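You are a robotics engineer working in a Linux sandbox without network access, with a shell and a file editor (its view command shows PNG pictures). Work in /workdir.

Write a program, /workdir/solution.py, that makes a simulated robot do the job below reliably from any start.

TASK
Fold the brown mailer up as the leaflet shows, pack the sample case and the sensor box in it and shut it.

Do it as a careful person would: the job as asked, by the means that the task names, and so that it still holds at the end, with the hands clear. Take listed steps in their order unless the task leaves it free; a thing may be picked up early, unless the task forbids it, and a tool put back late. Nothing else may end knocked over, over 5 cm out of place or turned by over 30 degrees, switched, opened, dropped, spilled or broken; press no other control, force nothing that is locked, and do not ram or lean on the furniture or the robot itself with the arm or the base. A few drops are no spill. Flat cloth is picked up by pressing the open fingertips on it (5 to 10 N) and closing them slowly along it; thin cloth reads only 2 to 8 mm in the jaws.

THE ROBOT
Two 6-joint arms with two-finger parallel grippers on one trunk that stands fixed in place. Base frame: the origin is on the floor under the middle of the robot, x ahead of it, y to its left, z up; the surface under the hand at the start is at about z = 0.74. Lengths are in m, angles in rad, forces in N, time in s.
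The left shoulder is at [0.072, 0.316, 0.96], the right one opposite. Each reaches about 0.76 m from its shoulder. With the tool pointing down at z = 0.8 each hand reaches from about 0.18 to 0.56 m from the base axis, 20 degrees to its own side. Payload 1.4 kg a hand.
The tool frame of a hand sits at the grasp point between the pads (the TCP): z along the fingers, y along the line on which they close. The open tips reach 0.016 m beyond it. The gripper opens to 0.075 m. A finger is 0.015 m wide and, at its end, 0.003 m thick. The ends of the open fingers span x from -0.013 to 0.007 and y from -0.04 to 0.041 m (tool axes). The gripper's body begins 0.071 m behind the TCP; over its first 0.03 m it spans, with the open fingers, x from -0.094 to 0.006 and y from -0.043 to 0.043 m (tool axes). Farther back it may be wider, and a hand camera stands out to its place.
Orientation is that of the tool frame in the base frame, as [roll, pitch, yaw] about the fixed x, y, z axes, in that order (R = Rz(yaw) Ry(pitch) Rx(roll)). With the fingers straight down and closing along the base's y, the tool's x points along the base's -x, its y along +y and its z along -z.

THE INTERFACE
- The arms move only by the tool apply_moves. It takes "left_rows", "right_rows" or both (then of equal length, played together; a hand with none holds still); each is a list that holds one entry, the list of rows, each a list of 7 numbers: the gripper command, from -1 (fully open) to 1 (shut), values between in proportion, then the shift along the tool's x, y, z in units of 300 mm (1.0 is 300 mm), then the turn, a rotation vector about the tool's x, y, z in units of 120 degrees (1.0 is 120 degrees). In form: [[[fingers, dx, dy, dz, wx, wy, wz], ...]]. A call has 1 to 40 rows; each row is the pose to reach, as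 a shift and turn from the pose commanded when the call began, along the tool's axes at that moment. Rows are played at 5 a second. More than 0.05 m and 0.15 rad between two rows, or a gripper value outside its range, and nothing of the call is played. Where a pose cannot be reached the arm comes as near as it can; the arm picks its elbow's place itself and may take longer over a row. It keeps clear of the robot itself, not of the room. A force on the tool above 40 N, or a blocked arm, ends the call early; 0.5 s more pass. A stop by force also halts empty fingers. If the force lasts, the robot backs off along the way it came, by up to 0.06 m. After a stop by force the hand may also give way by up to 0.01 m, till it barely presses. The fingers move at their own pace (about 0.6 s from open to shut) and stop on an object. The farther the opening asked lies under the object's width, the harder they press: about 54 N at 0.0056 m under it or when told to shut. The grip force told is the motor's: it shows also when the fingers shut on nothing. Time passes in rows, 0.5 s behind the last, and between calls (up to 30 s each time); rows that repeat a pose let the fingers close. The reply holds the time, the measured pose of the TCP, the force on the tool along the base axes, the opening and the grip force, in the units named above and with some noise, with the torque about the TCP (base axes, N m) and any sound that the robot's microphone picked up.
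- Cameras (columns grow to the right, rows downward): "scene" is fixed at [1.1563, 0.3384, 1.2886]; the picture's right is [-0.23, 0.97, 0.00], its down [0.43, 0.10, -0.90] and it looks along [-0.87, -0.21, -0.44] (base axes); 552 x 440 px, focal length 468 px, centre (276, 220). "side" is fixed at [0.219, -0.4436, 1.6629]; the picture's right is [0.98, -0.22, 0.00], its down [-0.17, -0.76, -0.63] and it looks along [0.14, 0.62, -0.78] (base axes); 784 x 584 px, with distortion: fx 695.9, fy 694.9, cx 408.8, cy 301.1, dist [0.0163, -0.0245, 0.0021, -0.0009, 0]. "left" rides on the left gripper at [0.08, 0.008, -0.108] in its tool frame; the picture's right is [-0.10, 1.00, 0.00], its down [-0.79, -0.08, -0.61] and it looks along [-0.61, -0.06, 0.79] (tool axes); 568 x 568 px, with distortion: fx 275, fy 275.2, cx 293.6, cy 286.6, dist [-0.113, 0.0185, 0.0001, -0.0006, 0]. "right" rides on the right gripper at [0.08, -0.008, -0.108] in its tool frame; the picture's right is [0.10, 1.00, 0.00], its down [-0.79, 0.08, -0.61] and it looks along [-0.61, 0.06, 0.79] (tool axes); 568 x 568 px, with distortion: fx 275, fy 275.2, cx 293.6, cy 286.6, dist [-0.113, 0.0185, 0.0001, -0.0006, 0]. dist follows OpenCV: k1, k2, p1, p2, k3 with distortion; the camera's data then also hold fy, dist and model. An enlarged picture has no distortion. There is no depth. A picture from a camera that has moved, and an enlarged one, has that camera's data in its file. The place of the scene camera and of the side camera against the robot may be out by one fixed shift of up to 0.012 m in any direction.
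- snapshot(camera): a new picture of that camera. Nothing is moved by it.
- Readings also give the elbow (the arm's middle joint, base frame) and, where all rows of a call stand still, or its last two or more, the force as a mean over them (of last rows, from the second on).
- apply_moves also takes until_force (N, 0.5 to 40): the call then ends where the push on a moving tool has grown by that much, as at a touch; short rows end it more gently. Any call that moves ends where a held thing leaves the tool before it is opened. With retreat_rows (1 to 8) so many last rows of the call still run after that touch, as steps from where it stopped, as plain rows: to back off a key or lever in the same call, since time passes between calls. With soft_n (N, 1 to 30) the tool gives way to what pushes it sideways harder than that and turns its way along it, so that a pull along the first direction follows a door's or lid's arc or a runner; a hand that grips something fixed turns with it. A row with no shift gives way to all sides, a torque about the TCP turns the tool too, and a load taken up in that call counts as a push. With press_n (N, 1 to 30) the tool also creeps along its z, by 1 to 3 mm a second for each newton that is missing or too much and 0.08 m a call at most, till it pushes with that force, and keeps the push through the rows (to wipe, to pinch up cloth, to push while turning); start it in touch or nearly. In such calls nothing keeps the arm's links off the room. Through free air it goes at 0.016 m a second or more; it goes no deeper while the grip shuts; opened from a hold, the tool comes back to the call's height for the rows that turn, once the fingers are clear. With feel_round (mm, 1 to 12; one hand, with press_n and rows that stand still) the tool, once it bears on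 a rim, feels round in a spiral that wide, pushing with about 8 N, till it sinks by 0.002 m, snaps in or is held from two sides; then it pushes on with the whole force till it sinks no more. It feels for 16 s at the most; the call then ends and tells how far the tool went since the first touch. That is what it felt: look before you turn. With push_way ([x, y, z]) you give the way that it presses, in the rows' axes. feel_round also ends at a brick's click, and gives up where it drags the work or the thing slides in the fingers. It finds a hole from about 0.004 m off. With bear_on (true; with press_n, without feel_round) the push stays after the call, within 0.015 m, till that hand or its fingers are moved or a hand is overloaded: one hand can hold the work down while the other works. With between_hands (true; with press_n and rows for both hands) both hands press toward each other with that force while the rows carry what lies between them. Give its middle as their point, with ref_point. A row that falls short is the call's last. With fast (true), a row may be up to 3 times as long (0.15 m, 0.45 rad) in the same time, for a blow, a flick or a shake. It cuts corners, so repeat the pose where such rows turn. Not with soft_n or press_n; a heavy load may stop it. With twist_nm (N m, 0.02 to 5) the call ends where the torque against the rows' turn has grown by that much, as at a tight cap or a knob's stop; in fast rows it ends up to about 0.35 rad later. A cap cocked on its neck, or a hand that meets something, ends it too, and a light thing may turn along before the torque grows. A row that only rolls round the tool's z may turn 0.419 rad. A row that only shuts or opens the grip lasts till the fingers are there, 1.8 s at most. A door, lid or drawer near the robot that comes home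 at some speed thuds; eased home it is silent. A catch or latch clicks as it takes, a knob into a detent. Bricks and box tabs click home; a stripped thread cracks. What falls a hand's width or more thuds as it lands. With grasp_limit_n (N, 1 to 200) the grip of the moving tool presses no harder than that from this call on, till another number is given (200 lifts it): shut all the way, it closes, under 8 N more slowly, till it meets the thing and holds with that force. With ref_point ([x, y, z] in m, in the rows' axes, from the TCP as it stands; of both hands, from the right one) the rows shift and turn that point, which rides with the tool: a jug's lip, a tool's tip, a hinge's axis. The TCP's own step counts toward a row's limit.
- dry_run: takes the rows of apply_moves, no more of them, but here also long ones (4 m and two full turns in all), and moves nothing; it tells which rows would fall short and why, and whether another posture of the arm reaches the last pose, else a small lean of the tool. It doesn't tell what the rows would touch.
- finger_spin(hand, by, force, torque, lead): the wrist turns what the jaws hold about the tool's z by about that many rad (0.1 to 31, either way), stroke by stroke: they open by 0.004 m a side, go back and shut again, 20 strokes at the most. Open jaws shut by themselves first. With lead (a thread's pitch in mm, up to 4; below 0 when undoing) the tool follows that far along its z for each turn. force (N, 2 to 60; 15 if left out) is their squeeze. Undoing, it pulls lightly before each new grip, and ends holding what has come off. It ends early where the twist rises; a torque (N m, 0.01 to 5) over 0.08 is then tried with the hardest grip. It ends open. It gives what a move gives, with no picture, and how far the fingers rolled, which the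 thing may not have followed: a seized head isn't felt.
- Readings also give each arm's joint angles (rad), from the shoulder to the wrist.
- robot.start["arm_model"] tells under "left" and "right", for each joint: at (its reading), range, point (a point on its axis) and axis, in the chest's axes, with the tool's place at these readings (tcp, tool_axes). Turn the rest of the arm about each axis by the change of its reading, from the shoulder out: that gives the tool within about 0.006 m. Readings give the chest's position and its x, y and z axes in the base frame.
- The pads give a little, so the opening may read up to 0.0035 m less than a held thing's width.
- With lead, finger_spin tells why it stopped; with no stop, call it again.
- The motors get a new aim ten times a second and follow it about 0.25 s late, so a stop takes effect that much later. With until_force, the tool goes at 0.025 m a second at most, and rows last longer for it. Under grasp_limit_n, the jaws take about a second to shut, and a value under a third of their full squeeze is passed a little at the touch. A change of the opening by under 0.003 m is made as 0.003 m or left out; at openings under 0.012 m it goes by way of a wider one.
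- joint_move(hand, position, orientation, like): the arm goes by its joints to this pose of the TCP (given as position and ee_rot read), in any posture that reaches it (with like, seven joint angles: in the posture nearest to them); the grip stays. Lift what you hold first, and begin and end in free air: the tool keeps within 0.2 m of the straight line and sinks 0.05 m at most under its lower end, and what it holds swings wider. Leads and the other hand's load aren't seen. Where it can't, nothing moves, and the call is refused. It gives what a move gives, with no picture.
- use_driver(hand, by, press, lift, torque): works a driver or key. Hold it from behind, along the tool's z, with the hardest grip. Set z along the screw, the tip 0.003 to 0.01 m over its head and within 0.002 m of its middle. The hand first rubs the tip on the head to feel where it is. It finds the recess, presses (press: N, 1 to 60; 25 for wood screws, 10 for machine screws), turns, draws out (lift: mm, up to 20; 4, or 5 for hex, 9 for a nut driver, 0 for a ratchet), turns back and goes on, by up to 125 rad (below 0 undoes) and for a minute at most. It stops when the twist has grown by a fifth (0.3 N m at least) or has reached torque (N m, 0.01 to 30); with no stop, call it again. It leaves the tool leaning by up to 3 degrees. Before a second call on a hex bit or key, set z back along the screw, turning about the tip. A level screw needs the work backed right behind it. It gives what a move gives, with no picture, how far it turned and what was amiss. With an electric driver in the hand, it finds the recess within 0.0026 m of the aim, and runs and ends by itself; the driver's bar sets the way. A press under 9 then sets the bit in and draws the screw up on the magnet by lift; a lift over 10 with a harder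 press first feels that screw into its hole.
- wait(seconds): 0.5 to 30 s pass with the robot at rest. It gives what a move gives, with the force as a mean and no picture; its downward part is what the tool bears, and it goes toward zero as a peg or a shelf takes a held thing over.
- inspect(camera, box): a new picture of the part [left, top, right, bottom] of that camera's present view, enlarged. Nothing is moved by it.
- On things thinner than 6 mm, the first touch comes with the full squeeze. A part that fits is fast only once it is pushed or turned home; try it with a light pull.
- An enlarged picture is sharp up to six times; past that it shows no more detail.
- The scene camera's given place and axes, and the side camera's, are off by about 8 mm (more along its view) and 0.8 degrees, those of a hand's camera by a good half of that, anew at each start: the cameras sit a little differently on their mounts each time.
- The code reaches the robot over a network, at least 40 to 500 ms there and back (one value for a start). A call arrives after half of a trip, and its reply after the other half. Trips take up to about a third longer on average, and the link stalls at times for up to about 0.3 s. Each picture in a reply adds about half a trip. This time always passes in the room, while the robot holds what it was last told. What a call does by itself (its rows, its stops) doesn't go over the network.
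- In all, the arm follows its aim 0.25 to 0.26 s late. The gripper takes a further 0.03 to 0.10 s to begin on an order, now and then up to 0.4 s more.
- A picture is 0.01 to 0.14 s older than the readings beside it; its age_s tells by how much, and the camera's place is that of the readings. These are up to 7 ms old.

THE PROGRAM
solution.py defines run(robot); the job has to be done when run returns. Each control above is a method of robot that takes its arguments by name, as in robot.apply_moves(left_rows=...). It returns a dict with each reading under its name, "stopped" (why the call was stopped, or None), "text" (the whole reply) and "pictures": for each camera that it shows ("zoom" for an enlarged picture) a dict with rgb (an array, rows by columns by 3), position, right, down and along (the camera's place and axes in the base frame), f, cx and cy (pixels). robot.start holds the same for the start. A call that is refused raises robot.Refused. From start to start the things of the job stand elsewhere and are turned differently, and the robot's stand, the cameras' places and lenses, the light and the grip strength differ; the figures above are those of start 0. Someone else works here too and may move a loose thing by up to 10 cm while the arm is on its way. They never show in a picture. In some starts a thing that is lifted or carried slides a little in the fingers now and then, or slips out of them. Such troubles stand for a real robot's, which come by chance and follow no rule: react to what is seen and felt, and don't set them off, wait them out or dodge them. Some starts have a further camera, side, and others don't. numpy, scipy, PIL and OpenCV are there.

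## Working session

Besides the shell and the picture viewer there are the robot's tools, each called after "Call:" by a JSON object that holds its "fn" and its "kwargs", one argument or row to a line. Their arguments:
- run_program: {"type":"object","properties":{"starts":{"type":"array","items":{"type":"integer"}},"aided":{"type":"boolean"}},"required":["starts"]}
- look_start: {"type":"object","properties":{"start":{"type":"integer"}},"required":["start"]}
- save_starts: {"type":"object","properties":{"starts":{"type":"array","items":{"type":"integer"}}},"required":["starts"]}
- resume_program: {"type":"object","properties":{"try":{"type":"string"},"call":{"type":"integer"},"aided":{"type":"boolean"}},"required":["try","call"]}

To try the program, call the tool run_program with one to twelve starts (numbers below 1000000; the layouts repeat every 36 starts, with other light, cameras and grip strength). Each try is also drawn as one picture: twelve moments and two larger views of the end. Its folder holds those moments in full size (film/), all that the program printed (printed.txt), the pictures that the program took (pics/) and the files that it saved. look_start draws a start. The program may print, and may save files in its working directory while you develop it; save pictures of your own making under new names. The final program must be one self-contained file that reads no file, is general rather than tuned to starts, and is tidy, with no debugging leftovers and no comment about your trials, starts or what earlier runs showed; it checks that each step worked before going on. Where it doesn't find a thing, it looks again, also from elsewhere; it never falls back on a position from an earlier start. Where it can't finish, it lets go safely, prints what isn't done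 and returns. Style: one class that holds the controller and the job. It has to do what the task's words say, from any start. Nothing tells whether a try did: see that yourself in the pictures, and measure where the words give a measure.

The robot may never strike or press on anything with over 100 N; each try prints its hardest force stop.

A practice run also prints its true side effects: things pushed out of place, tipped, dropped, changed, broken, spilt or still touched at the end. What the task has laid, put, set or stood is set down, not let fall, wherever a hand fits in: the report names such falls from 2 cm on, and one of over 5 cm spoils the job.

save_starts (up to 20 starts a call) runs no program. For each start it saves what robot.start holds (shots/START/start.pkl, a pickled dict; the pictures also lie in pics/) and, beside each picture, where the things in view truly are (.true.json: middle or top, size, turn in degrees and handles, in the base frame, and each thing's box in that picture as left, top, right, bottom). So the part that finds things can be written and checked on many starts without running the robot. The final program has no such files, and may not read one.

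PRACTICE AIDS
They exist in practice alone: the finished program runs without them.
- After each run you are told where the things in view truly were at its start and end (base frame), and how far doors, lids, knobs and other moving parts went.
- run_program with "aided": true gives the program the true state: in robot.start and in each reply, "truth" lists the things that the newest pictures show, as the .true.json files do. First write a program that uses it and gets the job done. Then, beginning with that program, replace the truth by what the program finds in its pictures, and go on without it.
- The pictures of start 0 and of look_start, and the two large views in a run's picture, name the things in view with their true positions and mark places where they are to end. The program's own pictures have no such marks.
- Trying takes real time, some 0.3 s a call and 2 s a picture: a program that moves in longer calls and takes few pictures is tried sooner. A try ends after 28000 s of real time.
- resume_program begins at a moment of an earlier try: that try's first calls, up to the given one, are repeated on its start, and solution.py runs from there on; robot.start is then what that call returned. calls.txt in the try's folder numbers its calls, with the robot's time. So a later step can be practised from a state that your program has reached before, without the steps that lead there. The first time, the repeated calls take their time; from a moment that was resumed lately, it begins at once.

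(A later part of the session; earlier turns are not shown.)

```bash
cd /workdir && cat src/e_fold.py src/e_walls.py
```

```text
    # ------------------------------------------------------------ the flat blank

    def holder(self, s, busy, line=0, aside=45):
        """A waypoint for pressing the blank down near a line y = const, with room for the other hand, or None."""
        def pressing(x, y, out, ahead, roll):
            R = lean(about(Z, s * roll) @ -X, ahead, -s * out)
            return pose(R, carried(self.box, (x, y, CARD)) + 7 * np.hypot(*R[:2, 2]) * Z - R @ TIP), 0

        def ways(waypoint):
            return {s: [(pose(p=45 * Z) @ waypoint[0], 0), waypoint, (self.bearable(s, waypoint[0], -28 * Z)[1], 0)], -s: busy}

        spots = np.vstack([grid((-80, -45, 0, 45, 80), (-98, -45, 0, 45, 98, 165)), grid((-140, 140), (-40, 0, 40))])
        usual = -aside * s * self.box[1, :2]
        spots = [(x, y, np.linalg.norm(usual - (x, y))) for x, y in spots if abs(y - line) < 95
                 and leeway(inverse(s, pressing(x, y, 20, 0, 0)[0])) > -0.25]
        variants = sorted(itertools.product(spots, (20, 30, 10, 40, 0), (0, -15, 15, -30), (0, -45, 45)),
                          key=lambda v: v[0][2] / 4 + abs(v[1] - 20) + abs(v[2]) + abs(v[3]) / 3)
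        holds = (pressing(x, y, *rest) for (x, y, _), *rest in variants)
        return self.choose((hold for hold in holds if self.bearable(s, hold[0], -28 * Z)[0][2] < -18), ways, 30)

    def bear_down(self, s, waypoint, force):
        self.travel(s, (pose(p=25 * Z) @ waypoint[0], 0))
        self.go(s, waypoint, step=6, hold=0)
        self.press(s, -force * Z)

    def ease_off(self, s, height=45):
        if self.push[s].any():
            self.press(s, NO_PUSH, hold=2)
            self.go(s, self.by(s, height * Z), hold=0)

    def prying(self, panel, flip, lean_by):
        """Waypoints of the outer of the open fingers for each phase of creasing an ear or a side wall.

        The finger lifts the card by friction on its end face, about the fold nearest to the edge. Once
        that fold has taken a set, the finger gets under the card and sweeps the whole panel over.
        """
        (hinge, edge, radius, slant, top, *_), out = CREASES[panel], panel[1] * X

        def arc(angle, radius, tilt=5, z=0, knee=0):
            (cos, sin), R = polar(angle), lean(flip * TOWARD_ROBOT, panel[1] * tilt, lean_by)
            point = hinge + knee * out + (radius - knee) * (cos * out + sin * Z) + (z + 5 * abs(R[1, 2])) * Z
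            return self.at(point, R, OPEN, TIP + np.sign(R[:, 1] @ out) * OPEN / 2 * Y)

        lift = [arc(angle, edge, knee=max(0, edge - 66)) for angle in (12, 24, 37, 50)]
        sweep = [arc(angle, radius, slant, 3 + slant / 10) for angle in np.linspace(0, top, 10)]
        return {'hover': [arc(self.value(panel) / 2, edge + 16, z=30)],
                'touch': [arc(0, edge + 12, z=12), arc(0, edge + 9, z=-1), arc(0, edge, z=-1)],
                'ease': [arc(0, edge, z=4)], 'lift': lift[:2], 'bend': lift[2:],
                'sweep': [arc(35, edge + 25), arc(15, edge + 25, slant), arc(0, edge + 15, slant, 8), *sweep],
                'leave': [*sweep[-2:4:-1], arc(50, edge + 15, slant), arc(55, edge + 30, 15, 10)]}

    def plan_crease(self, panel):
        """Hand, its phases and the other hand's hold for creasing a panel where the blank lies, or None."""
        def busy(phases):
            return [*phases['hover'], phases['touch'][-1], *phases['sweep'][:3], phases['sweep'][-1]]

        hinge = CREASES[panel][0]
        for s in sorted(SIDES, key=lambda t: np.linalg.norm(SHOULDER[t] - carried(self.box, hinge * (1.4, 1, 0)))):
            ways = (self.prying(panel, flip, lean_by) for lean_by in (0, 10, -10, 20, -20, 30, -30) for flip in SIDES)
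            phases = self.choose(ways, lambda phases: {s: busy(phases)})
            held = self.push[-s].any() and abs(self.fingertip(-s)[1] - hinge[1]) < 102
            if phases and held and self.spare({s: busy(phases), -s: [self.by(-s)]}) > 20:
                return s, phases, self.by(-s)
            hold = phases and self.holder(-s, busy(phases), hinge[1])
            if hold:
                return s, phases, hold
        return None

    def creased(self, panel):
        return self.value(panel) > 0.75 * CREASES[panel][-1]

    def pry(self, s, phases, out, force):
        """Lift a flat panel by its edge; tells whether the edge held the finger back to the end."""
        self.go(s, *phases['touch'], step=3, hold=0)
        self.press(s, -force * out - 2 * Z)
        for phase, down, step in (('ease', 0.2, 0.7), ('lift', 0.2, 8), ('bend', 0.55, 8)):
            self.rep(s,phase)
            if self.lag(s) @ out < -11:
                return False
            self.go(s, *phases[phase], push=-force * unit(out + down * Z), step=step, hold=0)
        self.rep(s,'pried')
        return self.lag(s) @ out > -11

    def crease(self, panel):
        """While one hand holds the blank down, lift an ear or a side wall by its edge and bend it over till it stays up."""
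        out, (*_, least, rest) = panel[1] * X, CREASES[panel]
        for force in least + np.array([0, 1.5, 3, 0]):
            plan = self.plan_crease(panel)
            if plan is None:
                raise RuntimeError(f'the {panel[0]} is out of reach')
            s, phases, hold = plan
            before = np.linalg.inv(self.box)
            if not (self.push[-s].any() and np.allclose(hold[0], self.aim(-s))):
                for t in SIDES:
                    self.ease_off(t)
                self.approach({s: self.shifted(*phases['hover'], 30 * Z), -s: self.shifted(hold, 25 * Z)})
                self.sight(-s)
                self.bear_down(-s, (self.box @ before @ hold[0], 0), 28)
            self.travel(s, *phases['hover'])
            self.doubt('mailer', NUDGED)
            self.sight(s)
            phases = {name: [(self.box @ before @ T, gap) for T, gap in way] for name, way in phases.items()}
            if self.value(panel) < 10 and not self.pry(s, phases, out, force):
                self.go(s, *phases['hover'], push=NO_PUSH)
                self.sight(s)
            self.go(s, *phases['sweep'][:3], push=NO_PUSH, hold=0)
            self.rep(s,'set')
            self.go(s, *phases['sweep'][3:], step=10)
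            self.rep(s,'swept')
            self.go(s, *phases['leave'], step=15)
            self.expect({panel: rest}, 8)
            if panel in EARS:
                self.doubt(PANELS[panel][0], 1)
            else:
                self.expect(side_wall(panel[1], rest, 9), 5)
            self.sight(s, {}, {panel: rest / 2}, {panel: 5})
            if self.creased(panel):
                return
        raise RuntimeError(f'the {panel[0]} does not stay up')

    def by_ear(self, ear, lean_by, flip=1, depth=35, along=35):
        """Waypoints, by the angles of the ear and its wall, for a hand that pinches an ear from its free end."""
        wall, s = ear[0].split()[0], ear[1]
        point = s * (105 + depth), (66.5 + along) * (1 if wall == 'back' else -1)
        way = np.array([-s, -1]) * polar(lean_by)

        def pinch(angle, wall_angle=self.value(wall), gap=0, back=0):
            return self.pinching(ear, {wall: wall_angle, ear: angle}, point, way, (0, -flip), gap, back)

        return pinch

    def face(self, s, waypoint):
        """Go to a waypoint just short of the mailer, and look from there."""
        self.travel(s, waypoint)
        self.doubt('mailer', NUDGED / 2)
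        return self.sight(s)

    def take(self, s, *way):
        """Bring the open fingers about a panel, and close them on it at the last waypoint."""
        self.go(s, *way[:-1], step=10, hold=0)
        self.go(s, way[-1], hold=4)
        self.rep(s,'pinch')
        self.check_pinch(s)

    def check_pinch(self, s):
        if not 0.8 < self.read_gap(s) < 5:
            raise RuntimeError('the fingers missed the card')

    def release(self, s, waypoint, gap=56, back=45):
        self.go(s, waypoint, step=10, hold=0)
        self.go(s, (waypoint[0], gap), push=NO_PUSH, hold=3)
        self.go(s, self.by(s, back=back))

    def along(self, way, poses):
        """Waypoints that keep their place on the mailer while it goes through poses."""
        return [(pose_ @ np.linalg.inv(self.box) @ T, gap) for (T, gap), pose_ in zip(way, poses)]

    def lies_at(self, x, slack):
        """Whether the mailer lies square before the robot, x away."""
        miss = self.value('mailer') - (x, 0, -90)
        return (abs(np.r_[miss[:2], wrapped(miss[2])]) < slack * np.array([7, 12, 2.5])).all()

    def toward(self, x, count, lateness=1):
        """Poses of the mailer on its way to lying square before the robot, x away."""
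        now = self.value('mailer')
        way = np.array([x - now[0], -now[1], wrapped(-90 - now[2])])
        return [planar(*now + way * (k / count) ** lateness) for k in range(1, count + 1)]

    def haul(self, ways, poses, **options):
        """Take the mailer, which the hands pinch, through poses on the table, and the hands through waypoints on it."""
        self.move({s: self.along(way, poses) for s, way in ways.items()}, **{'step': 14, 'turn': 4, **options})
        self.state[SCENE][:3] = flat(poses[-1])
        self.doubt('mailer', NUDGED * 1.5)

    def plan_haul(self, plan):
        """The ear, hand and pinch that take the blank farthest along a plan, the ear's angle, and how far."""
        offers = []
        for ear in EARS:
            raised = self.value(ear) > 50
            if not raised and (carried(self.box, CREASES[ear][0] + 65 * ear[1] * X)[0] < self.depth - 530
                               or self.plan_crease(ear) is None):
                continue
            for lean_by, angle, flip, s in itertools.product((0, 15, -15, 30, -30), (85, 65, 105), SIDES, SIDES):
                pinch = self.by_ear(ear, lean_by, flip)
                way = [[pinch(angle), pinch(75, gap=56, back=45)], [pinch(angle), pinch(angle, gap=56, back=45)]]
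                count = len([*itertools.takewhile(lambda T: self.spare(
                    {s: self.along(way[T is not plan[0]], [T, T])}) > 15, plan)])
                offers.append((count - (not raised) * min(2, count / 3), ear, s, pinch, angle, count))
                if count == len(plan):
                    break
        offers = [offer for offer in offers if offer[-1] >= min(len(plan), 5)]
        return max(offers, key=by_score)[1:] if offers else None

    def shoves(self, goal):
        """Pushes on the blank's rim, as the fingertip's track and the blank's poses, the most helpful first."""
        offers, items = [], placed(self.scene)
        for x, y, u, v in RIM:
            point, way = np.array([x, y, 0]), -np.array([u, v, 0])
            turn = np.cross(point - PIVOT, way)[2] / 150 ** 2
            step = pose(p=PIVOT) @ planar(*way[:2], np.degrees(turn)) @ pose(p=-PIVOT)
            step = np.linalg.matrix_power(step, int(20 / (1 + (150 * turn) ** 2)))
            poses = [self.box]
            while len(poses) < 7:
                poses.append(poses[-1] @ step)
                outline = carried(poses[-1], OUTLINE)
                if outline[:, 0].max() > self.depth - 5 or min(
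                        from_things(np.c_[outline, np.zeros(len(outline))], items)[len(PANELS):]) < 12:
                    break
                track = np.array([carried(self.box, point - 20 * way), *[carried(T, point - 5 * way) for T in poses]])
                if sample(self.table, table_cell(track)).min() > 15 and len(poses) > 2:
                    offers.append((np.square(outline - carried(goal, OUTLINE)).mean(), track, poses[-1]))
        return [offer[1:] for offer in sorted(offers, key=by_score)]

    def shove(self, goal):
        """Push the blank some way toward a pose with the shut fingertips, which trail on the table."""
        for track, after in self.shoves(goal):
            def trailing(s, tilt, roll):
                R = lean(about(Z, roll) @ unit(SHOULDER[s] - track[0]), *tilt * unit(track[-1] - track[0])[:2])
                return s, [(pose(R, point + 7 * np.hypot(*R[:2, 2]) * Z - R @ TIP), 0) for point in track]

            variants = itertools.starmap(trailing, itertools.product(SIDES, (12, 24), (0, 60, -60)))
            s, way = self.choose(variants, lambda variant: dict([variant])) or (None, None)
            if way and self.headroom(s, pose(p=30 * Z) @ way[0][0], 0) > 15:
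                break
        else:
            raise RuntimeError('the blank is out of reach')
        self.retire(-s)
        self.bear_down(s, way[0], 2.5)
        self.rep(s,'down')
        self.go(s, *way[1:], step=7)
        self.rep(s,'shoved')
        self.ease_off(s)
        self.retire(s)
        place, _ = self.search('blank', [self.shoot(t) for t in SIDES], flat(after), (70, 70, 25))
        self.believe('mailer', place, (10, 10, 3))
        for t in SIDES:
            self.sight(t)

    def place_blank(self, slack=1):
        """Bring the flat blank before the robot with its lid pointing away, leading it by a raised ear."""
        goal = np.array([self.flat_x, 0, -90])
        for _ in range(16):
            if self.lies_at(self.flat_x, slack):
                return
            slack = 1
            self.tell=False
            plan = self.slide_plan(goal)
            for t in SIDES:
                self.ease_off(t)
            offer = self.plan_haul(plan)
            if offer is None:
                self.note('shove',self.value('mailer'))
                self.shove(plan[:7][-1])
                continue
            ear, s, pinch, angle, count = offer
            self.tell=True; self.note('haul',ear,s,angle,count,len(self.slide_plan(goal)))
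            if not self.creased(ear):
                self.crease(ear)
            for t in SIDES:
                self.ease_off(t)
            self.retire(-s)
            self.face(s, pinch(75, gap=56, back=45))
            self.take(s, pinch(75, gap=56), pinch(75))
            self.go(s, pinch(angle), hold=0)
            self.haul({s: [pinch(angle)] * count}, self.slide_plan(goal)[:count], hold=2)
            self.rep(s,'hauled')
            self.release(s, pinch(angle))
            self.doubt(ear, 5)
            self.sight(s)
        raise RuntimeError('the blank does not come into place')

    def crease_blank(self):
        """Place the blank, and crease its ears."""
        self.place_blank()
        for ear in EARS:
            if not self.creased(ear):
                self.place_blank(3)
                self.crease(ear)
        for s in SIDES:
            self.ease_off(s)

    # ------------------------------------------------------------ the walls

    def crank(self, wall, goal, x=None):
        """With the right hand on its ear, turn the front or back wall up to an angle, bringing the mailer to x.

        The lower the ear lies, the more upright and the farther out the fingers come in, to miss the side wall.
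        The mailer is moved late, when the lid has risen clear of what stands behind it.
        """
        def way(pinch):
            return [pinch(*angles) for angles in np.linspace(start, (ear_to, goal), 9)[1:]]

        def poses():
            return self.toward(x, 8, 3) if x else [self.box] * 8

        def entry(pinch, back):
            low = max(0, 66 - self.value(ear))
            return self.shifted(pinch(ear_from + low, start[1], 56, back), low * np.array([1.6, 0, -0.4]))

        ear, (ear_from, ear_to, *spot) = (wall + ' ear', RIGHT), (80, 73, 38, 35) if goal < 70 else (75, 91, 30, 43)
        start = ear_from, self.value(wall)
        pinch = self.choose((self.by_ear(ear, lean_by, 1, *spot) for lean_by in range(-40, 60, 3)), lambda pinch: {
            RIGHT: [entry(pinch, 30), entry(pinch, 0), pinch(*start), *self.along(way(pinch), poses())[3::4]]}, np.inf)
        if pinch is None:
            raise RuntimeError(f'the {wall} wall is out of reach')
        self.face(RIGHT, entry(pinch, 30))
        self.take(RIGHT, entry(pinch, 0), pinch(*start, 44), pinch(*start))
        self.haul({RIGHT: way(pinch)}, poses(), push={RIGHT: -5 * Z}, late=True, step=8)
        self.rep(RIGHT,'top')
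        self.expect({wall: goal}, 4)
        return pinch

    def crease_wall(self, wall, goal, x):
        """Bend the front or back wall up so that it stays raised, and leave the mailer at x."""
        rest = 0.55 * goal - (10 if wall == 'back' else 5)
        if self.value(wall) > 0.6 * rest and abs(self.value('mailer')[0] - x) < 12:
            return
        self.retire(LEFT)
        pinch = self.crank(wall, goal, x)
        self.go(RIGHT, *[pinch(*angles) for angles in np.linspace((73, goal), (85, rest), 4)[1:3]], step=10, hold=0)
        self.release(RIGHT, pinch(85, rest + 2), back=30)
        self.expect({wall: rest}, 4)
        self.expect({(wall + ' ear', RIGHT): 64})
        self.retire(RIGHT)
        self.sight(RIGHT, {}, {wall: 0})
        if self.value(wall) < 0.6 * rest:
            raise RuntimeError(f'the {wall} wall does not stay up')

    def level(self):
        """Press down the floor of a blank that has tipped onto its lid."""
        hold = self.holder(LEFT, [self.rest(RIGHT)], aside=0)
        if hold is None:
            raise RuntimeError('the blank is out of reach')
        self.travel(LEFT, self.shifted(hold, 90 * Z))
        self.go(LEFT, hold, step=4, hold=0)
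        self.press(LEFT, -4 * Z, hold=6)
        self.believe('tilt', 0, 0.01)
        self.ease_off(LEFT, 90)
        self.retire(LEFT)
        self.doubt('mailer', NUDGED)
        self.sight(LEFT)

    def raise_front(self):
        """Get a finger under the front wall, sweep it up, pinch it, and so bring the mailer to its place."""
        def arc(angle, radius, tilt, z):
            (cos, sin), (ahead, out) = polar(angle), polar(tilt)
            R = frame((-0.27, out, -ahead), X)
            return self.at((72, -66.5 - radius * cos, radius * sin + z), R, OPEN, TIP - np.sign(R[1, 1]) * OPEN / 2 * Y)

        def pinch(angle, gap=0):
            waypoint = self.pinching('front', {'front': angle}, (72, -106.5), (-0.27, 1), (1, 0), gap)
            return self.shifted(waypoint, folded('front', {'front': angle})[:3, 2] * max(gap / 2 - 1.5, 0))

        def entry():
            if self.value('front') > 35:
                return arc(35, 80, 10, 50), arc(35, 78, 25, 15), arc(30, 70, 25, 2), arc(28, 55, 25, 2), arc(25, 45, 25, 2)
            return arc(0, 72, 10, 70), arc(0, 72, 25, 25), arc(0, 70, 25, 6), arc(0, 55, 25, 6), arc(10, 50, 25, 4)

        hold = self.holder(LEFT, [entry()[2], arc(65, 42, 25, 2), pinch(93)], aside=0)
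        if hold is None:
            raise RuntimeError('the front wall is out of reach')
        self.approach({LEFT: self.shifted(hold, 25 * Z), RIGHT: entry()[0]})
        self.bear_down(LEFT, hold, 25)
        self.doubt('mailer', NUDGED / 2)
        self.sight(RIGHT)
        self.go(RIGHT, *entry()[1:3], step=12, hold=0)
        self.go(RIGHT, *entry()[3:], step=6, hold=0)
        self.go(RIGHT, arc(25, 42, 25, 2), arc(35, 42, 25, 2), step=6, push=(0, 3, 3), hold=0)
        self.peek(RIGHT,'swept')
        self.go(RIGHT, *[arc(angle, 42, 25, 2) for angle in (45, 55, 65)], step=6, push=(0, 5, 2.5))
        self.peek(RIGHT,'swept')
        self.go(RIGHT, *[pinch(65, gap) for gap in (60, 45, 30, 15, 0)], step=4, hold=3)
        self.peek(RIGHT,'pinch')
        self.check_pinch(RIGHT)
        self.go(RIGHT, *map(pinch, (75, 85, 93)), step=6, push=(0, 2, -6))
        self.peek(RIGHT,'up')
        self.trim[RIGHT] = self.lag(RIGHT) * Z
        self.go(RIGHT, pinch(93), push=-3 * Z)
        self.ease_off(LEFT, 90)
        self.expect({'front': 91}, 3)
        self.expect({('front ear', s): 84 for s in SIDES})
        self.haul({RIGHT: [pinch(93)] * 2}, self.toward(self.tray_x, 2), step=8)
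        self.peek(RIGHT,'hauled')
        self.settle(RIGHT, (1, 1, 0))
        self.go(RIGHT, pinch(96), push=-10 * Z, hold=3)
        self.peek(RIGHT,'hauled')

    def straddle(self, s, height=0, roll=0, gap=68):
        """The waypoint at which the slanted edges of the open fingers lie across the top of a side of the mailer."""
        R = about(X, roll) @ lean(-s * X, 30 * s)
        return self.at((107 * s, -gap / 2 - 2, 60 + height), R, gap, np.array([-28, -np.sign(R[1, 1]) * (gap / 2 + 2), -11]))

    def stand_walls(self):
        """Stand the front and back walls up; the left hand keeps them so by bearing on their ears.

        It then spreads its fingers a little, so that the walls don't lean into the way of the side wall.
        """
        self.raise_front()
        self.travel(LEFT, self.straddle(LEFT, 70, 14))
        self.sight(LEFT)
        self.go(LEFT, self.straddle(LEFT, 20, 14))
        self.settle(LEFT, (1, 1, 0))
        self.go(LEFT, self.straddle(LEFT, 0, 14), step=4, hold=0)
        self.press(LEFT, -12 * Z)
        self.rep(LEFT,'press')
        self.grip(RIGHT, 50, push=NO_PUSH)
        self.go(RIGHT, self.by(RIGHT, (25, 0, 70)))
        self.doubt('front', 4)
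        self.crank('back', 91)
        self.go(LEFT, self.straddle(LEFT), turn=2.3, push=-24 * Z, hold=3)
        self.rep(LEFT,'both')
        self.grip(RIGHT, 24, hold=4, push=NO_PUSH)
        self.go(RIGHT, self.by(RIGHT, (0, -5, 50)), self.at((125, -10, 150), lean(TOWARD_ROBOT, 10, -20), 24), step=15)
        self.grip(LEFT, OPEN)
        self.expect({'front': 89, 'back': 90}, 2)
        self.expect({ear: 84 for ear in EARS})
        for panel in TOP:
            self.doubt(panel, 3)
        self.sight(RIGHT)
        if min(self.value('front'), self.value('back')) < 83:
            raise RuntimeError('the walls do not stand')

    def astride(self, s, x, z, tilt, gap):
        """The waypoint that has the inner fingertip at x, z over a side of the mailer, the wrist tilted outward."""
        R = frame((-s * polar(tilt)[1], 0.34, -polar(tilt)[0]), TOWARD_ROBOT)
        return self.at((s * x, -12, z), R, gap, TIP - np.sign(s * R[0, 1]) * gap / 2 * Y)

    def roll_side(self, s):
        """Turn a side wall up and roll its inner half over the ears; a slanted finger presses the ridge down."""
        def finger(*where):
            return self.astride(s, *where)

        def on_wall(outer, fold, tilt, gap, off=1):
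            x, _, z = carried(folded(('inner', s), side_wall(s, outer, fold)), (198 * s, 0, -off))
            return finger(s * x, z, tilt, gap)

        self.face(s, finger(215, 170, 20, 45))
        if self.value(('outer', s)) < 20:
            raise RuntimeError(f'the {NAME[s]} side wall has been pressed flat')
        if self.value(('ridge', s)) + self.value(('inner', s)) < 50:
            self.go(s, finger(225, 90, 42, 45), step=30, hold=0)
            self.go(s, on_wall(self.value(('outer', s)), 7, 42, 45, 8), step=15, hold=0)
            self.go(s, on_wall(65, 10, 42, 45), on_wall(80, 14, 45, 48), on_wall(91, 20, 48, 50), step=8)
            self.rep(s,'upright')
            self.go(s, *[on_wall(91, fold, 55, 52) for fold in (28, 36, 45)], step=6, push=(-3 * s, 0, -4))
        else:
            self.go(s, finger(125, 140, 42, OPEN), finger(118, 85, 42, OPEN), hold=0)
            self.go(s, finger(95, 86, 42, OPEN), finger(56, 102, 42, OPEN), step=8)
            self.peek(s,'upright')
            self.go(s, finger(80, 70, 55, 56), step=6, push=(-3 * s, 0, -2))
        self.peek(s,'level')
        self.go(s, finger(86, 60, 58, 52), step=4, push=(-3 * s, 0, -5), hold=0)
        self.press(s, (-4 * s, 0, -14))
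        self.peek(s,'ridge')
        self.go(s, finger(86, 57, 30, 44), finger(86, 48, 5, 36), step=5, push=(-s, 0, -5), hold=0)
        self.peek(s,'past')
        self.go(s, finger(84, 26, 0, 39), step=4, push=-4 * Z)
        self.rep(s,'deep')

    def push_tabs(self, s):
        """Squeeze a rolled side wall together, and bear down with a grip so light that the pads drag its tabs home."""
        self.go(s, self.astride(s, 89, 26, 0, 31), self.astride(s, 93, 26, 0, 23), self.astride(s, 105, 26, 0, 0),
                step=30, hold=5, push=NO_PUSH)
        for _ in range(4):
            self.grip(s, 0, hold=5, grasp_limit_n=16)
            self.note('grip',self.read_gap(s),self.reply[NAME[s]+'_finger_force'])
            if self.read_gap(s) < 9.8 and self.reply[NAME[s] + '_finger_force'] < 25:
                break
            self.grip(s, self.read_gap(s) + 5, hold=2, grasp_limit_n=200)
            self.grip(s, 0, hold=5)
        self.heard, height = '', self.fingertip(s)[2]
        for force, squeeze in ((24, 16), (34, 16), (34, 10)):
            if 'click' not in self.heard and self.fingertip(s)[2] > height - 12:
                self.go(s, self.by(s), push=(4 * s, force / 4, -force), hold=5, grasp_limit_n=squeeze)
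                self.peek(s,force); self.note(self.reply[NAME[s]+'_force'],self.reply[NAME[s]+'_finger_force'],self.fingertip(s)[2])
        self.go(s, self.astride(s, 105, self.fingertip(s)[2], 0, 0), push=NO_PUSH, hold=2)
        self.grip(s, 30, grasp_limit_n=200)
        self.go(s, self.astride(s, 90, 95, 0, 30), hold=0)

    def seat(self, s):
        """Bear down on a rolled side wall, which presses its tabs home and holds the mailer."""
        self.travel(s, self.straddle(s, 40, gap=64), self.straddle(s, 22, gap=64))
        self.go(s, self.straddle(s, 8, gap=64), step=5, hold=0)
        self.press(s, -26 * Z, hold=4)
        self.peek(s,'seat'); self.note(self.reply[NAME[s]+'_force'])

    def unseat(self, s):
        self.press(s, NO_PUSH)
        self.go(s, self.by(s, (0, -10, 50)), self.by(s, (40 * s, -20, 100)))

    def latch(self, s):
        """Roll a side wall in and lock it, while the other hand holds the mailer."""
        for _ in range(3):
            self.roll_side(s)
            self.push_tabs(s)
            self.expect(side_wall(s, 90, 90), 3)
            self.expect({(ear, s): 90 for ear in ('front ear', 'back ear')}, 1)
            for panel in TOP:
                self.doubt(panel, 2)
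            self.seat(s)
            self.unseat(s)
            self.sight(s, {}, side_wall(s, 48, 54))
            if self.value(('outer', s)) > 80:
                held = {name: angle for name, angle in TRAY.items() if name[-1] != -s}
                self.locked.update(held)
                return self.expect(held, 0.5)
        raise RuntimeError(f'the {NAME[s]} side wall does not stay locked')

    def fold_tray(self):
        """Stand the front and back walls up, and lock the side walls over their ears."""
        if not self.locked:
            if self.value('tilt') > 8:
                self.level()
            if self.value('front') < 35:
                if not self.lies_at(self.wall_x, 10):
                    self.place_blank()
                self.crease_wall('back', 63, self.wall_x)
                self.crease_wall('front', 42, self.wall_x)
            elif not self.lies_at(self.tray_x + 5, 2.5):
                self.crease_wall('back', 88, self.tray_x + 5)
            for s in SIDES:
                if self.value(('outer', s)) < 42:
                    self.crease(('outer', s))
            for s in SIDES:
                self.ease_off(s)
            self.stand_walls()
            self.latch(RIGHT)
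        self.seat(RIGHT)
        if self.push[LEFT].any():
            self.unseat(LEFT)
        self.latch(LEFT)
        self.unseat(RIGHT)
```

```bash
cd /workdir && tail -8 src/a_base.py && sed -n 1,205p src/c_ctl.py
```

```text
def from_things(arm, poses):
    """Room between the balls of an arm and each body."""
    local = np.einsum('bij,bni->bnj', poses[:, :3, :3], arm[:, :3] - poses[:, None, :3, 3])
    d = local @ PLANES[..., :3].transpose(0, 2, 1) + PLANES[:, None, :, 3]
    faces, rim = d[..., :2].max(2), d[..., 2:].max(2)
    return (np.hypot(np.maximum(faces, 0), np.maximum(rim, 0)) - arm[:, 3]).min(1)


# ---------------------------------------------------------------- the robot at work

FLAWS = {RIGHT: slice(0, 34), LEFT: slice(34, 68)}
SCENE = slice(68, 68 + SCENE_SIZE)
TOWARD_ROBOT = -Y
NO_PUSH = np.zeros(3)
MOST_TORQUE, MOST_GIVE = 11.0, 150.0
NUDGED, SHOVED = np.array([4, 4, 1.5]), np.array([20, 20, 5])


class Packer:
    """Drives the two arms, tracks the mailer through the hand cameras and does the job."""

    def __init__(self, robot):
        self.robot, self.reply = robot, robot.start
        self.state = np.r_[FLAW_MEAN, FLAW_MEAN, np.zeros(SCENE_SIZE)]
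        self.cov = np.diag(np.r_[FLAW_SPREAD, FLAW_SPREAD, np.full(SCENE_SIZE, 0.01)] ** 2)
        self.sent = {s: self.read_pose(s) for s in SIDES}
        self.mount = {s: np.linalg.inv(self.sent[s]) @ mounted(self.reply['pictures'][NAME[s]]) for s in SIDES}
        self.motors = {s: self.read_joints(s) for s in SIDES}
        self.gap = {s: self.read_gap(s) for s in SIDES}
        self.heading = {s: np.zeros(6) for s in SIDES}
        self.push = {s: NO_PUSH for s in SIDES}
        self.trim = {s: np.zeros(3) for s in SIDES}
        self.adrift, self.locked, self.grey, self.heard, self.lid_down = set(), set(), {}, '', False
        self.load, self.caution = None, 4
        for item in ITEMS:
            self.forget(item)
        for s in SIDES:
            # Whatever its flaws, an arm reads true to a few mm in the middle of its range.
            q = inverse(s, pose(lean(-X), (420, -275 * s, 150)))
            self.learn(s, lambda flaws: actual(s, flaws, q, np.zeros(6), NO_PUSH)[:3, 3], (419, -274 * s, 150), (2, 2, 1.5))

    # ------------------------------------------------------------ readings and what is believed

    def read_pose(self, s):
        roll, pitch, yaw = self.reply[NAME[s] + '_ee_rot']
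        return pose(spin(yaw * Z) @ spin(pitch * Y) @ spin(roll * X),
                    1000 * np.array(self.reply[NAME[s] + '_position']) - TABLE * Z)

    def read_joints(self, s):
        return np.delete(self.reply[NAME[s] + '_joint angles'], 2)

    def read_gap(self, s):
        return np.clip(1000 * self.reply[NAME[s] + '_finger_gap'], 0, OPEN)

    def stance(self, s):
        """An arm's joint readings, the way that they last went, and the hand's push."""
        q = self.read_joints(s)
        return q, np.tanh((inverse(s, self.sent[s]) - q) / 0.004), self.push[s]

    def tool(self, s):
        """Where the tool is."""
        return actual(s, self.state[FLAWS[s]], *self.stance(s))

    def aim(self, s):
        """Where the tool is meant to be."""
        return pose(p=-self.trim[s]) @ actual(s, self.state[FLAWS[s]], self.motors[s], self.heading[s], self.push[s])

    def joints(self, s):
        """The joint angles that the arm is truly meant to have."""
        return inverse(s, self.aim(s))

    def fingertip(self, s):
        """Where the point between the fingertips is, in the mailer's frame."""
        return carried(np.linalg.inv(self.box) @ self.tool(s), TIP)

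    def lag(self, s):
        """How far the fingertips are from where they are meant to be, in the mailer's axes."""
        return self.fingertip(s) - carried(np.linalg.inv(self.box) @ self.aim(s), TIP)

    def camera(self, picture, flaws=None):
        """Where the camera was when it took a picture."""
        s = picture['hand']
        flaws = self.state[FLAWS[s]] if flaws is None else flaws
        return actual(s, flaws, *picture['stance']) @ stepped(self.mount[s], flaws[28:])

    @property
    def scene(self):
        return self.state[SCENE]

    @property
    def box(self):
        return planar(*self.scene[:3])

    def value(self, name):
        return self.scene[SLOT[name]].copy()

    def believe(self, name, value, spread):
        """Start afresh on a hinge angle or a thing's place."""
        index = np.atleast_1d(np.arange(len(self.state))[SCENE][SLOT[name]])
        self.cov[index] = self.cov[:, index] = 0
        self.state[index], self.cov[index, index] = value, np.square(spread)

    def doubt(self, name, spread):
        index = np.arange(len(self.state))[SCENE][SLOT[name]]
        self.cov[index, index] += np.square(spread)

    def expect(self, angles, spread=7):
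        for name, angle in angles.items():
            self.believe(name, angle, spread)

    def forget(self, item):
        self.believe(item, (-2000, 0, 0, -2000), 0.01)

    # ------------------------------------------------------------ moving

    def readings(self, s, T, heading=np.zeros(6), push=NO_PUSH):
        """The joint readings at which the tool truly has pose T."""
        asked = T
        for _ in range(2):
            q = inverse(s, asked)
            asked = forward(s, q)[0] @ np.linalg.inv(actual(s, self.state[FLAWS[s]], q, heading, push)) @ T
        return inverse(s, asked)

    def bearable(self, s, T, push):
        """As much of a push as the motors may give at a tool pose, and the pose that they must aim at for it."""
        q = inverse(s, T)
        _, points, axes = forward(s, q)
        torque = torques(points, axes, T[:3, 3], push)
        give = np.linalg.norm(np.cross(axes, T[:3, 3] - points).T @ (torque / STIFFNESS))
        share = 1 / max(1, abs(torque).max() / MOST_TORQUE, give / MOST_GIVE)
        return share * push, forward(s, q + share * torque / STIFFNESS)[0]

    def spare(self, ways):
        """Least room that the hands have at their waypoints: to the joints' limits, the robot and each other.

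        It is reckoned both for the arms as they truly stand and as the robot, which guards itself, reads them.
        """
        least = np.inf
        for posture, caution in ((inverse, 0), (self.readings, self.caution)):
            arms = {s: [] for s in SIDES}
            for s, way in ways.items():
                for T, gap in way:
                    q = posture(s, T)
                    arms[s].append(balls(s, q, gap))
                    least = min(least, 300 * leeway(q), from_body(s, arms[s][-1]) - caution)
                    if least < 0:
                        return least
            least = min([least, *itertools.starmap(from_arm, itertools.product(*arms.values()))])
        return least

    def room(self, s, T, gap):
        """Least room between an arm at a tool pose and the rest of the robot, in truth and as read."""
        rooms = []
        for q, other in ((inverse(s, T), self.joints(-s)), (self.readings(s, T), self.motors[-s])):
            arm = balls(s, q, gap)
            rooms += from_body(s, arm), from_arm(arm, balls(-s, other, self.gap[-s]))
        return min(rooms)

    def reachable(self, s, T, gap, slack=12):
        return self.spare({s: [(T, gap)]}) > slack and self.room(s, T, gap) > 14

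    def choose(self, variants, ways, enough=24):
        """The first variant whose waypoints have room enough, else the roomiest, else None."""
        best, most = None, 6
        for variant in variants:
            spare = self.spare(ways(variant))
            if spare > most:
                best, most = variant, spare
            if most > enough:
                break
        self.note('choose',most) if most<15 and best is not None and self.tell else 0
        return best

    def headroom(self, s, T, gap):
        """Least room between an arm at a tool pose and anything known."""
        arm = balls(s, inverse(s, T), gap)
        return min(self.room(s, T, gap), (arm[:, 2] - arm[:, 3]).min(), from_things(arm, placed(self.scene)).min())

    def move(self, ways, push=None, step=20, turn=5, hold=1, late=False, **options):
        """Lead the hands through their waypoints (tool pose, gap), `step` mm and `turn` degrees a row at most.

        The joints are soft, so each row is sent ahead of its pose by the joints' friction and by
        what makes the hand push with the force (N, in the mailer's axes) given for it. The push builds
        up at once, or else late on the way.
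        """
        count, here = max(map(len, ways.values())), {s: self.aim(s) for s in ways}
        paths = {s: [] for s in ways}
        for k in range(count):
            goals = {s: way[min(k, len(way) - 1)] for s, way in ways.items()}
            legs = {s: between(here[s], goals[s][0]) for s in ways}
            n = int(max(max(np.linalg.norm(d[:3]) / step, np.degrees(np.linalg.norm(d[3:])) / turn)
                        for d in legs.values())) + 1
            for s, (T, gap) in goals.items():
                paths[s] += [(stepped(here[s], legs[s] * j / n), gap) for j in range(1, n + 1)]
                here[s] = T
        rows = {s: [] for s in ways}
        for s, path in paths.items():
            before = self.push[s]
            after = self.box[:3, :3] @ push[s] if push and push.get(s) is not None else before
            after, _ = self.bearable(s, path[-1][0], after)
            for k, (T, gap) in enumerate(path + path[-1:] * hold):
                share = ((k + 1) / len(path)) ** 3 if late else (k + 1) / min(3, len(path) + hold)
                self.push[s] = before + (after - before) * min(1, share)
                T = forward(s, limited(inverse(s, pose(p=self.trim[s]) @ T)))[0]
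                q = limited(self.readings(s, T, self.heading[s], self.push[s]))
                self.heading[s] = np.clip(self.heading[s] + (q - self.motors[s]) / 0.004, -1, 1)
                self.motors[s] = q
                nominal, points, axes = forward(s, q)
                q = q + self.heading[s] * FRICTION + torques(points, axes, nominal[:3, 3], self.push[s]) / STIFFNESS
                rows[s].append((forward(s, limited(q, 0.008))[0], gap))
        self.play(rows, options)

    def slack(self, s):
```

```bash
cd /workdir && cat src/d_job.py
```

```text
    # ------------------------------------------------------------ finding things

    def attempt(self, what, act, tries=4):
        """Do a step, and after a mishap let go, find the mailer again and repeat it."""
        for tried in range(tries):
            try:
                if tried:
                    self.let_go()
                    self.find_mailer()
                return act()
            except RuntimeError as mishap:
                self.mishap(mishap)
                if tried == tries - 1:
                    raise
                print(f'Trying again to {what}: {mishap}.')

    def let_go(self):
        """Set down what is carried, open the fingers a little, draw both hands back and take them out of the way."""
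        if self.load:
            self.lift(95)
            self.park()
        for s in SIDES:
            if self.headroom(s, *self.by(s)) < 25:
                self.grip(s, max(self.gap[s], min(self.read_gap(s) + 14, OPEN)), push=NO_PUSH, grasp_limit_n=200)
                self.go(s, self.by(s, (0, 0, 15), back=50))
        for s in sorted(SIDES, key=lambda t: self.route(t, *self.rest(t, self.gap[t]))[1]):
            self.retire(s)

    def overview(self, sides=SIDES, aside=0):
        """Pictures of the whole table."""
        pictures = []
        for s in sides:
            for eye, target, roll in (((330, -400, 380), (470, -500, 0), -40), ((270, -300, 380), (380, -350, 0), 40),
                                      ((330, -200, 380), (470, 100, 0), 40), ((330, -200, 380), (470, -50, 0), -40)):
                eye, target = np.multiply(eye, (1, s, 1)), np.multiply(target, (1, s, 1))
                self.travel(s, self.viewpoint(s, eye - aside * (X / 2 + Z), target, s * roll))
                pictures.append(self.shoot(s))
            self.retire(s)
        return pictures

    def search(self, thing, pictures, middle, spread):
        table = cv2.morphologyEx(self.table, cv2.MORPH_CLOSE, np.ones((19, 19), 'u1')) if thing in ITEMS else None
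        return hunt(self.views(pictures), marks(thing, self.scene), middle, spread, table)

    def sight(self, s, *guesses, picture=None):
        """Look, and insist that the mailer is seen."""
        seen = self.look(s, *guesses, picture=picture)
        if seen['mailer'] < 0.5:
            raise RuntimeError('the mailer is not where it was')
        return seen

    def find_mailer(self):
        """Look the table over, and find where the mailer has got to and how it is folded."""
        for aside in (0, 60):
            pictures, state, cov = self.overview(aside=aside), self.state.copy(), self.cov.copy()
            place, _ = self.search('mailer', pictures, self.value('mailer'), (160, 160, 60))
            pictures = self.clearest(pictures, planar(*place))[:3]
            self.refold(pictures, [self.value('mailer'), place])
            if np.mean([self.look(picture['hand'], picture=picture)['mailer'] for picture in pictures]) > 0.55:
                return
            self.state, self.cov = state, cov
        raise RuntimeError('cannot find the mailer')

    def clearest(self, pictures, box):
        """Pictures in the order of how much they show of the blank at a pose."""
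        return sorted(pictures, key=lambda picture: -shade(self.views([picture]), 'card', carried(box, OUTLINE))[1].sum())

    def survey(self):
        """Find the flat blank, the items, and the free part of the table."""
        self.let_go()
        pictures = [picture for s in SIDES for picture in self.find_blank(s)]
        self.table = table_map(self.views(pictures), self.box)
        x, y, _ = TABLE_CELLS.transpose(2, 0, 1)
        self.depth = min(x[(self.table < 8) & (abs(y) < 150) & (x > 600)], default=900) + 4
        self.note('depth',self.depth)
        for item in ITEMS:
            self.find_item(item, pictures)

    def find_blank(self, s):
        """Find the flat blank with a hand whose flaws are not known yet, and learn them roughly."""
        for aside in (0, 40, 80):
            pictures, state, cov = self.overview([s], aside), self.state.copy(), self.cov.copy()
            place, score = self.search('blank', pictures, (420, 50, 0), (260, 400, 180))
            self.note('blank',place,score)
            self.believe('mailer', place, (30, 30, 5))
            if min([self.look(s, picture=picture)['mailer'] for picture in self.clearest(pictures, self.box)][:2]) > 0.6:
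                self.attempt('measure the hands against the blank', lambda: self.calibrate(s, 3))
                return pictures
            self.state, self.cov = state, cov
        raise RuntimeError('cannot find the mailer')

    def calibrate(self, s, count):
        """Look at the flat blank in varied postures, to learn where the hand and its camera truly are."""
        rng, middle, offers = np.random.default_rng(0), carried(self.box, (0, 60, 0)), []
        for _ in range(3000):
            R = lean(np.r_[polar(rng.uniform(0, 360)), 0], rng.uniform(-35, 5), -s * rng.uniform(-10, 40))
            sight = R @ unit(TIP - self.mount[s][:3, 3] + 15 * X)
            T = pose(R, middle - sight * rng.uniform(230, 330) - R @ self.mount[s][:3, 3])
            if self.spare({s: [(T, OPEN)]}) > 24 and self.headroom(s, T, OPEN) > 30:
                offers.append((T, inverse(s, T)))
            if len(offers) == 50:
                break
        chosen, tips = offers[:1], 0
        while chosen and len(chosen) < count:
            chosen.append(max(offers, key=lambda offer: min(np.linalg.norm(offer[1] - q) for _, q in chosen)))
        while chosen:
            T, _ = chosen.pop(int(np.argmin([abs(q - self.joints(s)).max() for _, q in chosen])))
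            self.travel(s, (T, OPEN))
            picture = self.shoot(s)
            tips += self.find_fingertips(s, picture)
            if self.look(s, picture=picture)['mailer'] < 0.5:
                raise RuntimeError('the mailer is not where it was')
        self.retire(s)
        if tips < 2:
            raise RuntimeError('the fingertips did not show')

    def find_item(self, item, pictures=()):
        for aside in (None, 0, 40, 80)[not pictures:]:
            pictures = pictures if aside is None else self.overview(aside=aside)
            place, score = self.search(item, pictures, (480, 50, 0), (350, 680, 180))
            self.note(item,place,score)
            if score > 0.55:
                return self.believe(item, (*place, 0), (6, 6, 6, 0.01))
        raise RuntimeError('cannot find the ' + item)

    # ------------------------------------------------------------ handling the items

    def grasps(self, item):
        """Ways to take an item across its width, as hand and tool pose in the item's frame, the upright first."""
        ways = grid(SIDES, SIDES, (0, 12, -12, 24, -24, 36, -36), (0, 6, -6), (0, 15, -15, 30, -30))
        for s, flip, along, across, offset in sorted(ways, key=lambda w: abs(w[2:]) @ (1, 3, 0.7)):
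            R = lean(flip * X, along, across)
            low = (ITEMS[item][1] / 2 + 10) * abs(R[2, 1]) + 6 * abs(R[2, 0])
            yield int(s), pose(R, np.array([offset, 0, max(5, 2 + low)]) - R @ TIP)

    def grasp(self, item, upright=False):
        """The best grasp within reach for an item where it lies, or None."""
        place = planar(*self.value(item))
        for s, hold in self.grasps(item):
            if upright and hold[2, 2] > -0.999:
                return None
            if all(self.reachable(s, pose(p=z * Z) @ place @ hold, OPEN, 18) for z in (0, 45)):
                return s, hold
        return None

    def still_there(self, s, item):
        """Look at an item from close by; if it has been moved, find it again."""
        before = self.value(item)
        self.doubt(item, (5, 5, 4, 0))
        if (self.look(s)[item] or 0) > 0.6:
            return np.linalg.norm(self.value(item) - before) < 12
        place, score = self.search(item, [self.shoot(s)], before[:3], (130, 130, 180))
        self.note(item,'near',place,score)
        self.believe(item, (*place, 0), (6, 6, 6, 0.01)) if score > 0.55 else self.find_item(item)
        return False

    def rake(self, item):
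        """Draw an item that lies too far off nearer, with the shut fingertips pressed on its top."""
        def room(pull):
            corners = footprint(item, pose(p=pull) @ planar(*place))
            return min(20, from_things(np.c_[corners, np.zeros((6, 2))], placed(self.scene))[:len(PANELS)].min())

        def raking(tilt, roll):
            R = lean(about(Z, roll) @ home, *tilt * home[:2])
            return [(pose(R, top + shift - R @ TIP), 0) for shift in (40 * Z, 0, pull)]

        place = self.value(item)
        top = np.r_[place[:2], ITEMS[item][2] + 4]
        s = min(SIDES, key=lambda t: np.linalg.norm(SHOULDER[t] - top))
        home = unit((SHOULDER[s] - top) * (1, 1, 0))
        pull = max((100 * about(Z, turn) @ home for turn in (0, 20, -20, 40, -40)), key=room)
        way = self.choose(itertools.starmap(raking, itertools.product((25, 35, 45, 55, 65), (90, -90))), lambda way: {s: way})
        if way is None:
            raise RuntimeError(f'the {item} is out of reach')
        self.travel(s, way[0])
        if self.still_there(s, item):
            shift = pose(p=(self.value(item) - place)[:3] * (1, 1, 0))
            self.bear_down(s, (shift @ way[1][0], 0), 4)
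            self.go(s, (shift @ way[2][0], 0), step=7)
            self.rep(s,'raked')
            self.ease_off(s)
            self.believe(item, self.value(item) + np.r_[pull, 0], (10, 10, 10, 0.01))
            self.still_there(s, item)

    def pick(self, item, upright=False):
        """Grasp an item; the load is then the hand, the item and the tool's pose in the item's frame."""
        for _ in range(6):
            way = self.grasp(item, upright) or self.grasp(item)
            if way is None:
                self.rake(item)
                continue
            s, hold = way
            if self.headroom(-s, *self.by(-s)) < 60:
                self.retire(-s)
            self.travel(s, (pose(p=45 * Z) @ planar(*self.value(item)) @ hold, OPEN))
            if self.still_there(s, item) and self.reachable(s, planar(*self.value(item)) @ hold, OPEN, 9):
                T = planar(*self.value(item)) @ hold
                self.go(s, (pose(p=28 * Z) @ T, OPEN), (T, OPEN), step=7, hold=2)
                self.grip(s, 0, hold=6, grasp_limit_n=12)
                self.rep(s,'grasp')
                if self.holds(s, item):
                    self.load = s, item, hold
                    return self.forget(item)
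                self.grip(s, OPEN, grasp_limit_n=200)
                self.go(s, self.by(s, (0, 0, 45)))
        raise RuntimeError('cannot grasp the ' + item)

    def holds(self, s, item):
        return abs(self.read_gap(s) - ITEMS[item][1]) < 6

    def carry(self, *way, **options):
        s, item, _ = self.load
        self.go(s, *[(T, 0) for T in way], **options)
        if not self.holds(s, item):
            self.unload(OPEN)
            self.go(s, self.by(s, (0, 0, 60)))
            self.retire(s)
            self.find_item(item)
            raise RuntimeError(f'the {item} slipped out')

    def lift(self, height):
        """Bring the load straight up or down to a height above the table."""
        s, _, hold = self.load
        self.carry(pose(p=(height - (self.aim(s) @ np.linalg.inv(hold))[2, 3]) * Z) @ self.aim(s), step=10)

    def unload(self, gap):
        self.grip(self.load[0], gap, hold=4, push=NO_PUSH, grasp_limit_n=200)
        self.load = None

    def slide_plan(self, goal):
        """Poses of the blank on its way to a goal; a long turn is made where the table has most room."""
        now = self.value('mailer')
        turn = wrapped(goal[2] - now[2])
        start, end = (carried(planar(*place), PIVOT)[:2] for place in (now, goal))
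        stops = [np.r_[start, now[2]], np.r_[end, now[2] + turn]]
        if abs(turn) > 35:
            middle = min(end[0], self.depth - 295), end[1]
            first = min(np.linalg.norm(middle - start) / 5, abs(turn) - 30) * np.sign(turn)
            stops[1:1] = np.r_[middle, now[2] + first], np.r_[middle, now[2] + turn - 25 * np.sign(turn)]
        path = [stops[0], *[p for a, b in zip(stops[:-1], stops[1:])
                            for p in np.linspace(a, b, int(abs((b - a) / (25, 25, 7)).max()) + 2)[1:]]]
        return [planar(*place) @ pose(p=-PIVOT) for place in path]

    def spare_place(self, item):
        """A function that tells how far a place for an item is from the mailer's way and from the table's edge."""
        outline = np.vstack([OUTLINE, grid((-200, 200), (-95, 95), [0])])
        swept = np.vstack([carried(T, outline)[:, :2] for T in self.slide_plan((self.flat_x, 0, -90))]
                          + [grid(range(260, 500, 20), (-265, 265))])

        def spare(place):
            corners = footprint(item, planar(*place))
            return np.linalg.norm(swept[:, None] - corners, axis=2).min(), sample(self.table, table_cell(corners)).min()

        return spare

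    def swing(self, s, start, end):
        """Tool poses from one to another, turning the way that the wrist allows, without a dip."""
        way = [forward(s, q)[0] for q in np.linspace(inverse(s, start), inverse(s, end), 7)]
        return [pose(T[:3, :3], p) for T, p in zip(way, np.linspace(start[:3, 3], end[:3, 3], 7))]

    def park(self):
        """Set the lifted load down out of the mailer's way, where it can be taken with an upright hand."""
        s, item, hold = self.load
        here = self.aim(s)
        up = pose(p=(here @ np.linalg.inv(hold))[2, 3] * Z)
        places = grid(range(240, 600, 20), -s * np.arange(240, 560, 15), range(0, 360, 30))
        room = np.array([*map(self.spare_place(item), places)])
        far = np.linalg.norm(places[:, :2] - SHOULDER[s][:2], axis=1)
        merit = np.minimum(np.minimum(room[:, 0], 3 * room[:, 1] - 30), 65) - np.maximum(far - 420, 0) / 2
        turned = abs(wrapped(places[:, 2] - flat(here @ np.linalg.inv(hold))[2]))
        merit -= np.linalg.norm(places[:, :2] - here[:2, 3], axis=1) / 40 + turned / 30
        for place in places[np.argsort(-merit)]:
            T = planar(*place) @ hold
            if self.reachable(s, T, 50) and all(self.reachable(s, P, 50) for P in self.swing(s, here, up @ T)[2::2]):
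                break
        self.note('park',place)
        self.carry(*self.swing(s, here, up @ T))
        self.carry(pose(p=-Z) @ T, step=5)
        self.unload(OPEN)
        self.believe(item, (*place, 0), (6, 6, 6, 0.01))
        self.go(s, self.by(s, (0, 0, 60)))
        if (self.look(s)[item] or 0) < 0.5:
            self.find_item(item)
        self.retire(s)

    def clear_away(self):
        for least, item in itertools.product((35, 15), ITEMS):
            if self.spare_place(item)(self.value(item))[0] < least or not self.grasp(item, upright=True):
                self.pick(item)
                self.lift(30)
                self.park()

    @property
    def flat_x(self):
        """How far from the robot the flat blank is worked on: its lid must stay short of what stands behind."""
        return max(np.clip(self.depth - 332, 325, 390), self.depth - 440)

    @property
    def standoff(self):
        """How much farther off the mailer must lie because the right hand reads nearer to the robot than it is."""
        T = pose(lean(-Y, -25, -15), (280, -80, 35))
        true, read = (from_body(RIGHT, balls(RIGHT, posture(RIGHT, T), OPEN)) for posture in (inverse, self.readings))
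        return np.clip(true - read + self.caution - 12, 0, 30)

    @property
    def wall_x(self):
        """How far from the robot the front wall is raised."""
        return max(390 + self.standoff, self.flat_x)

    @property
    def tray_x(self):
        """How far from the robot the side walls are rolled: the floor must lie wholly on the table."""
        return max(365 + self.standoff, self.depth - 464)

    @property
    def lid_x(self):
        """How far from the robot the lid is shut."""
        return 410 + self.standoff
```

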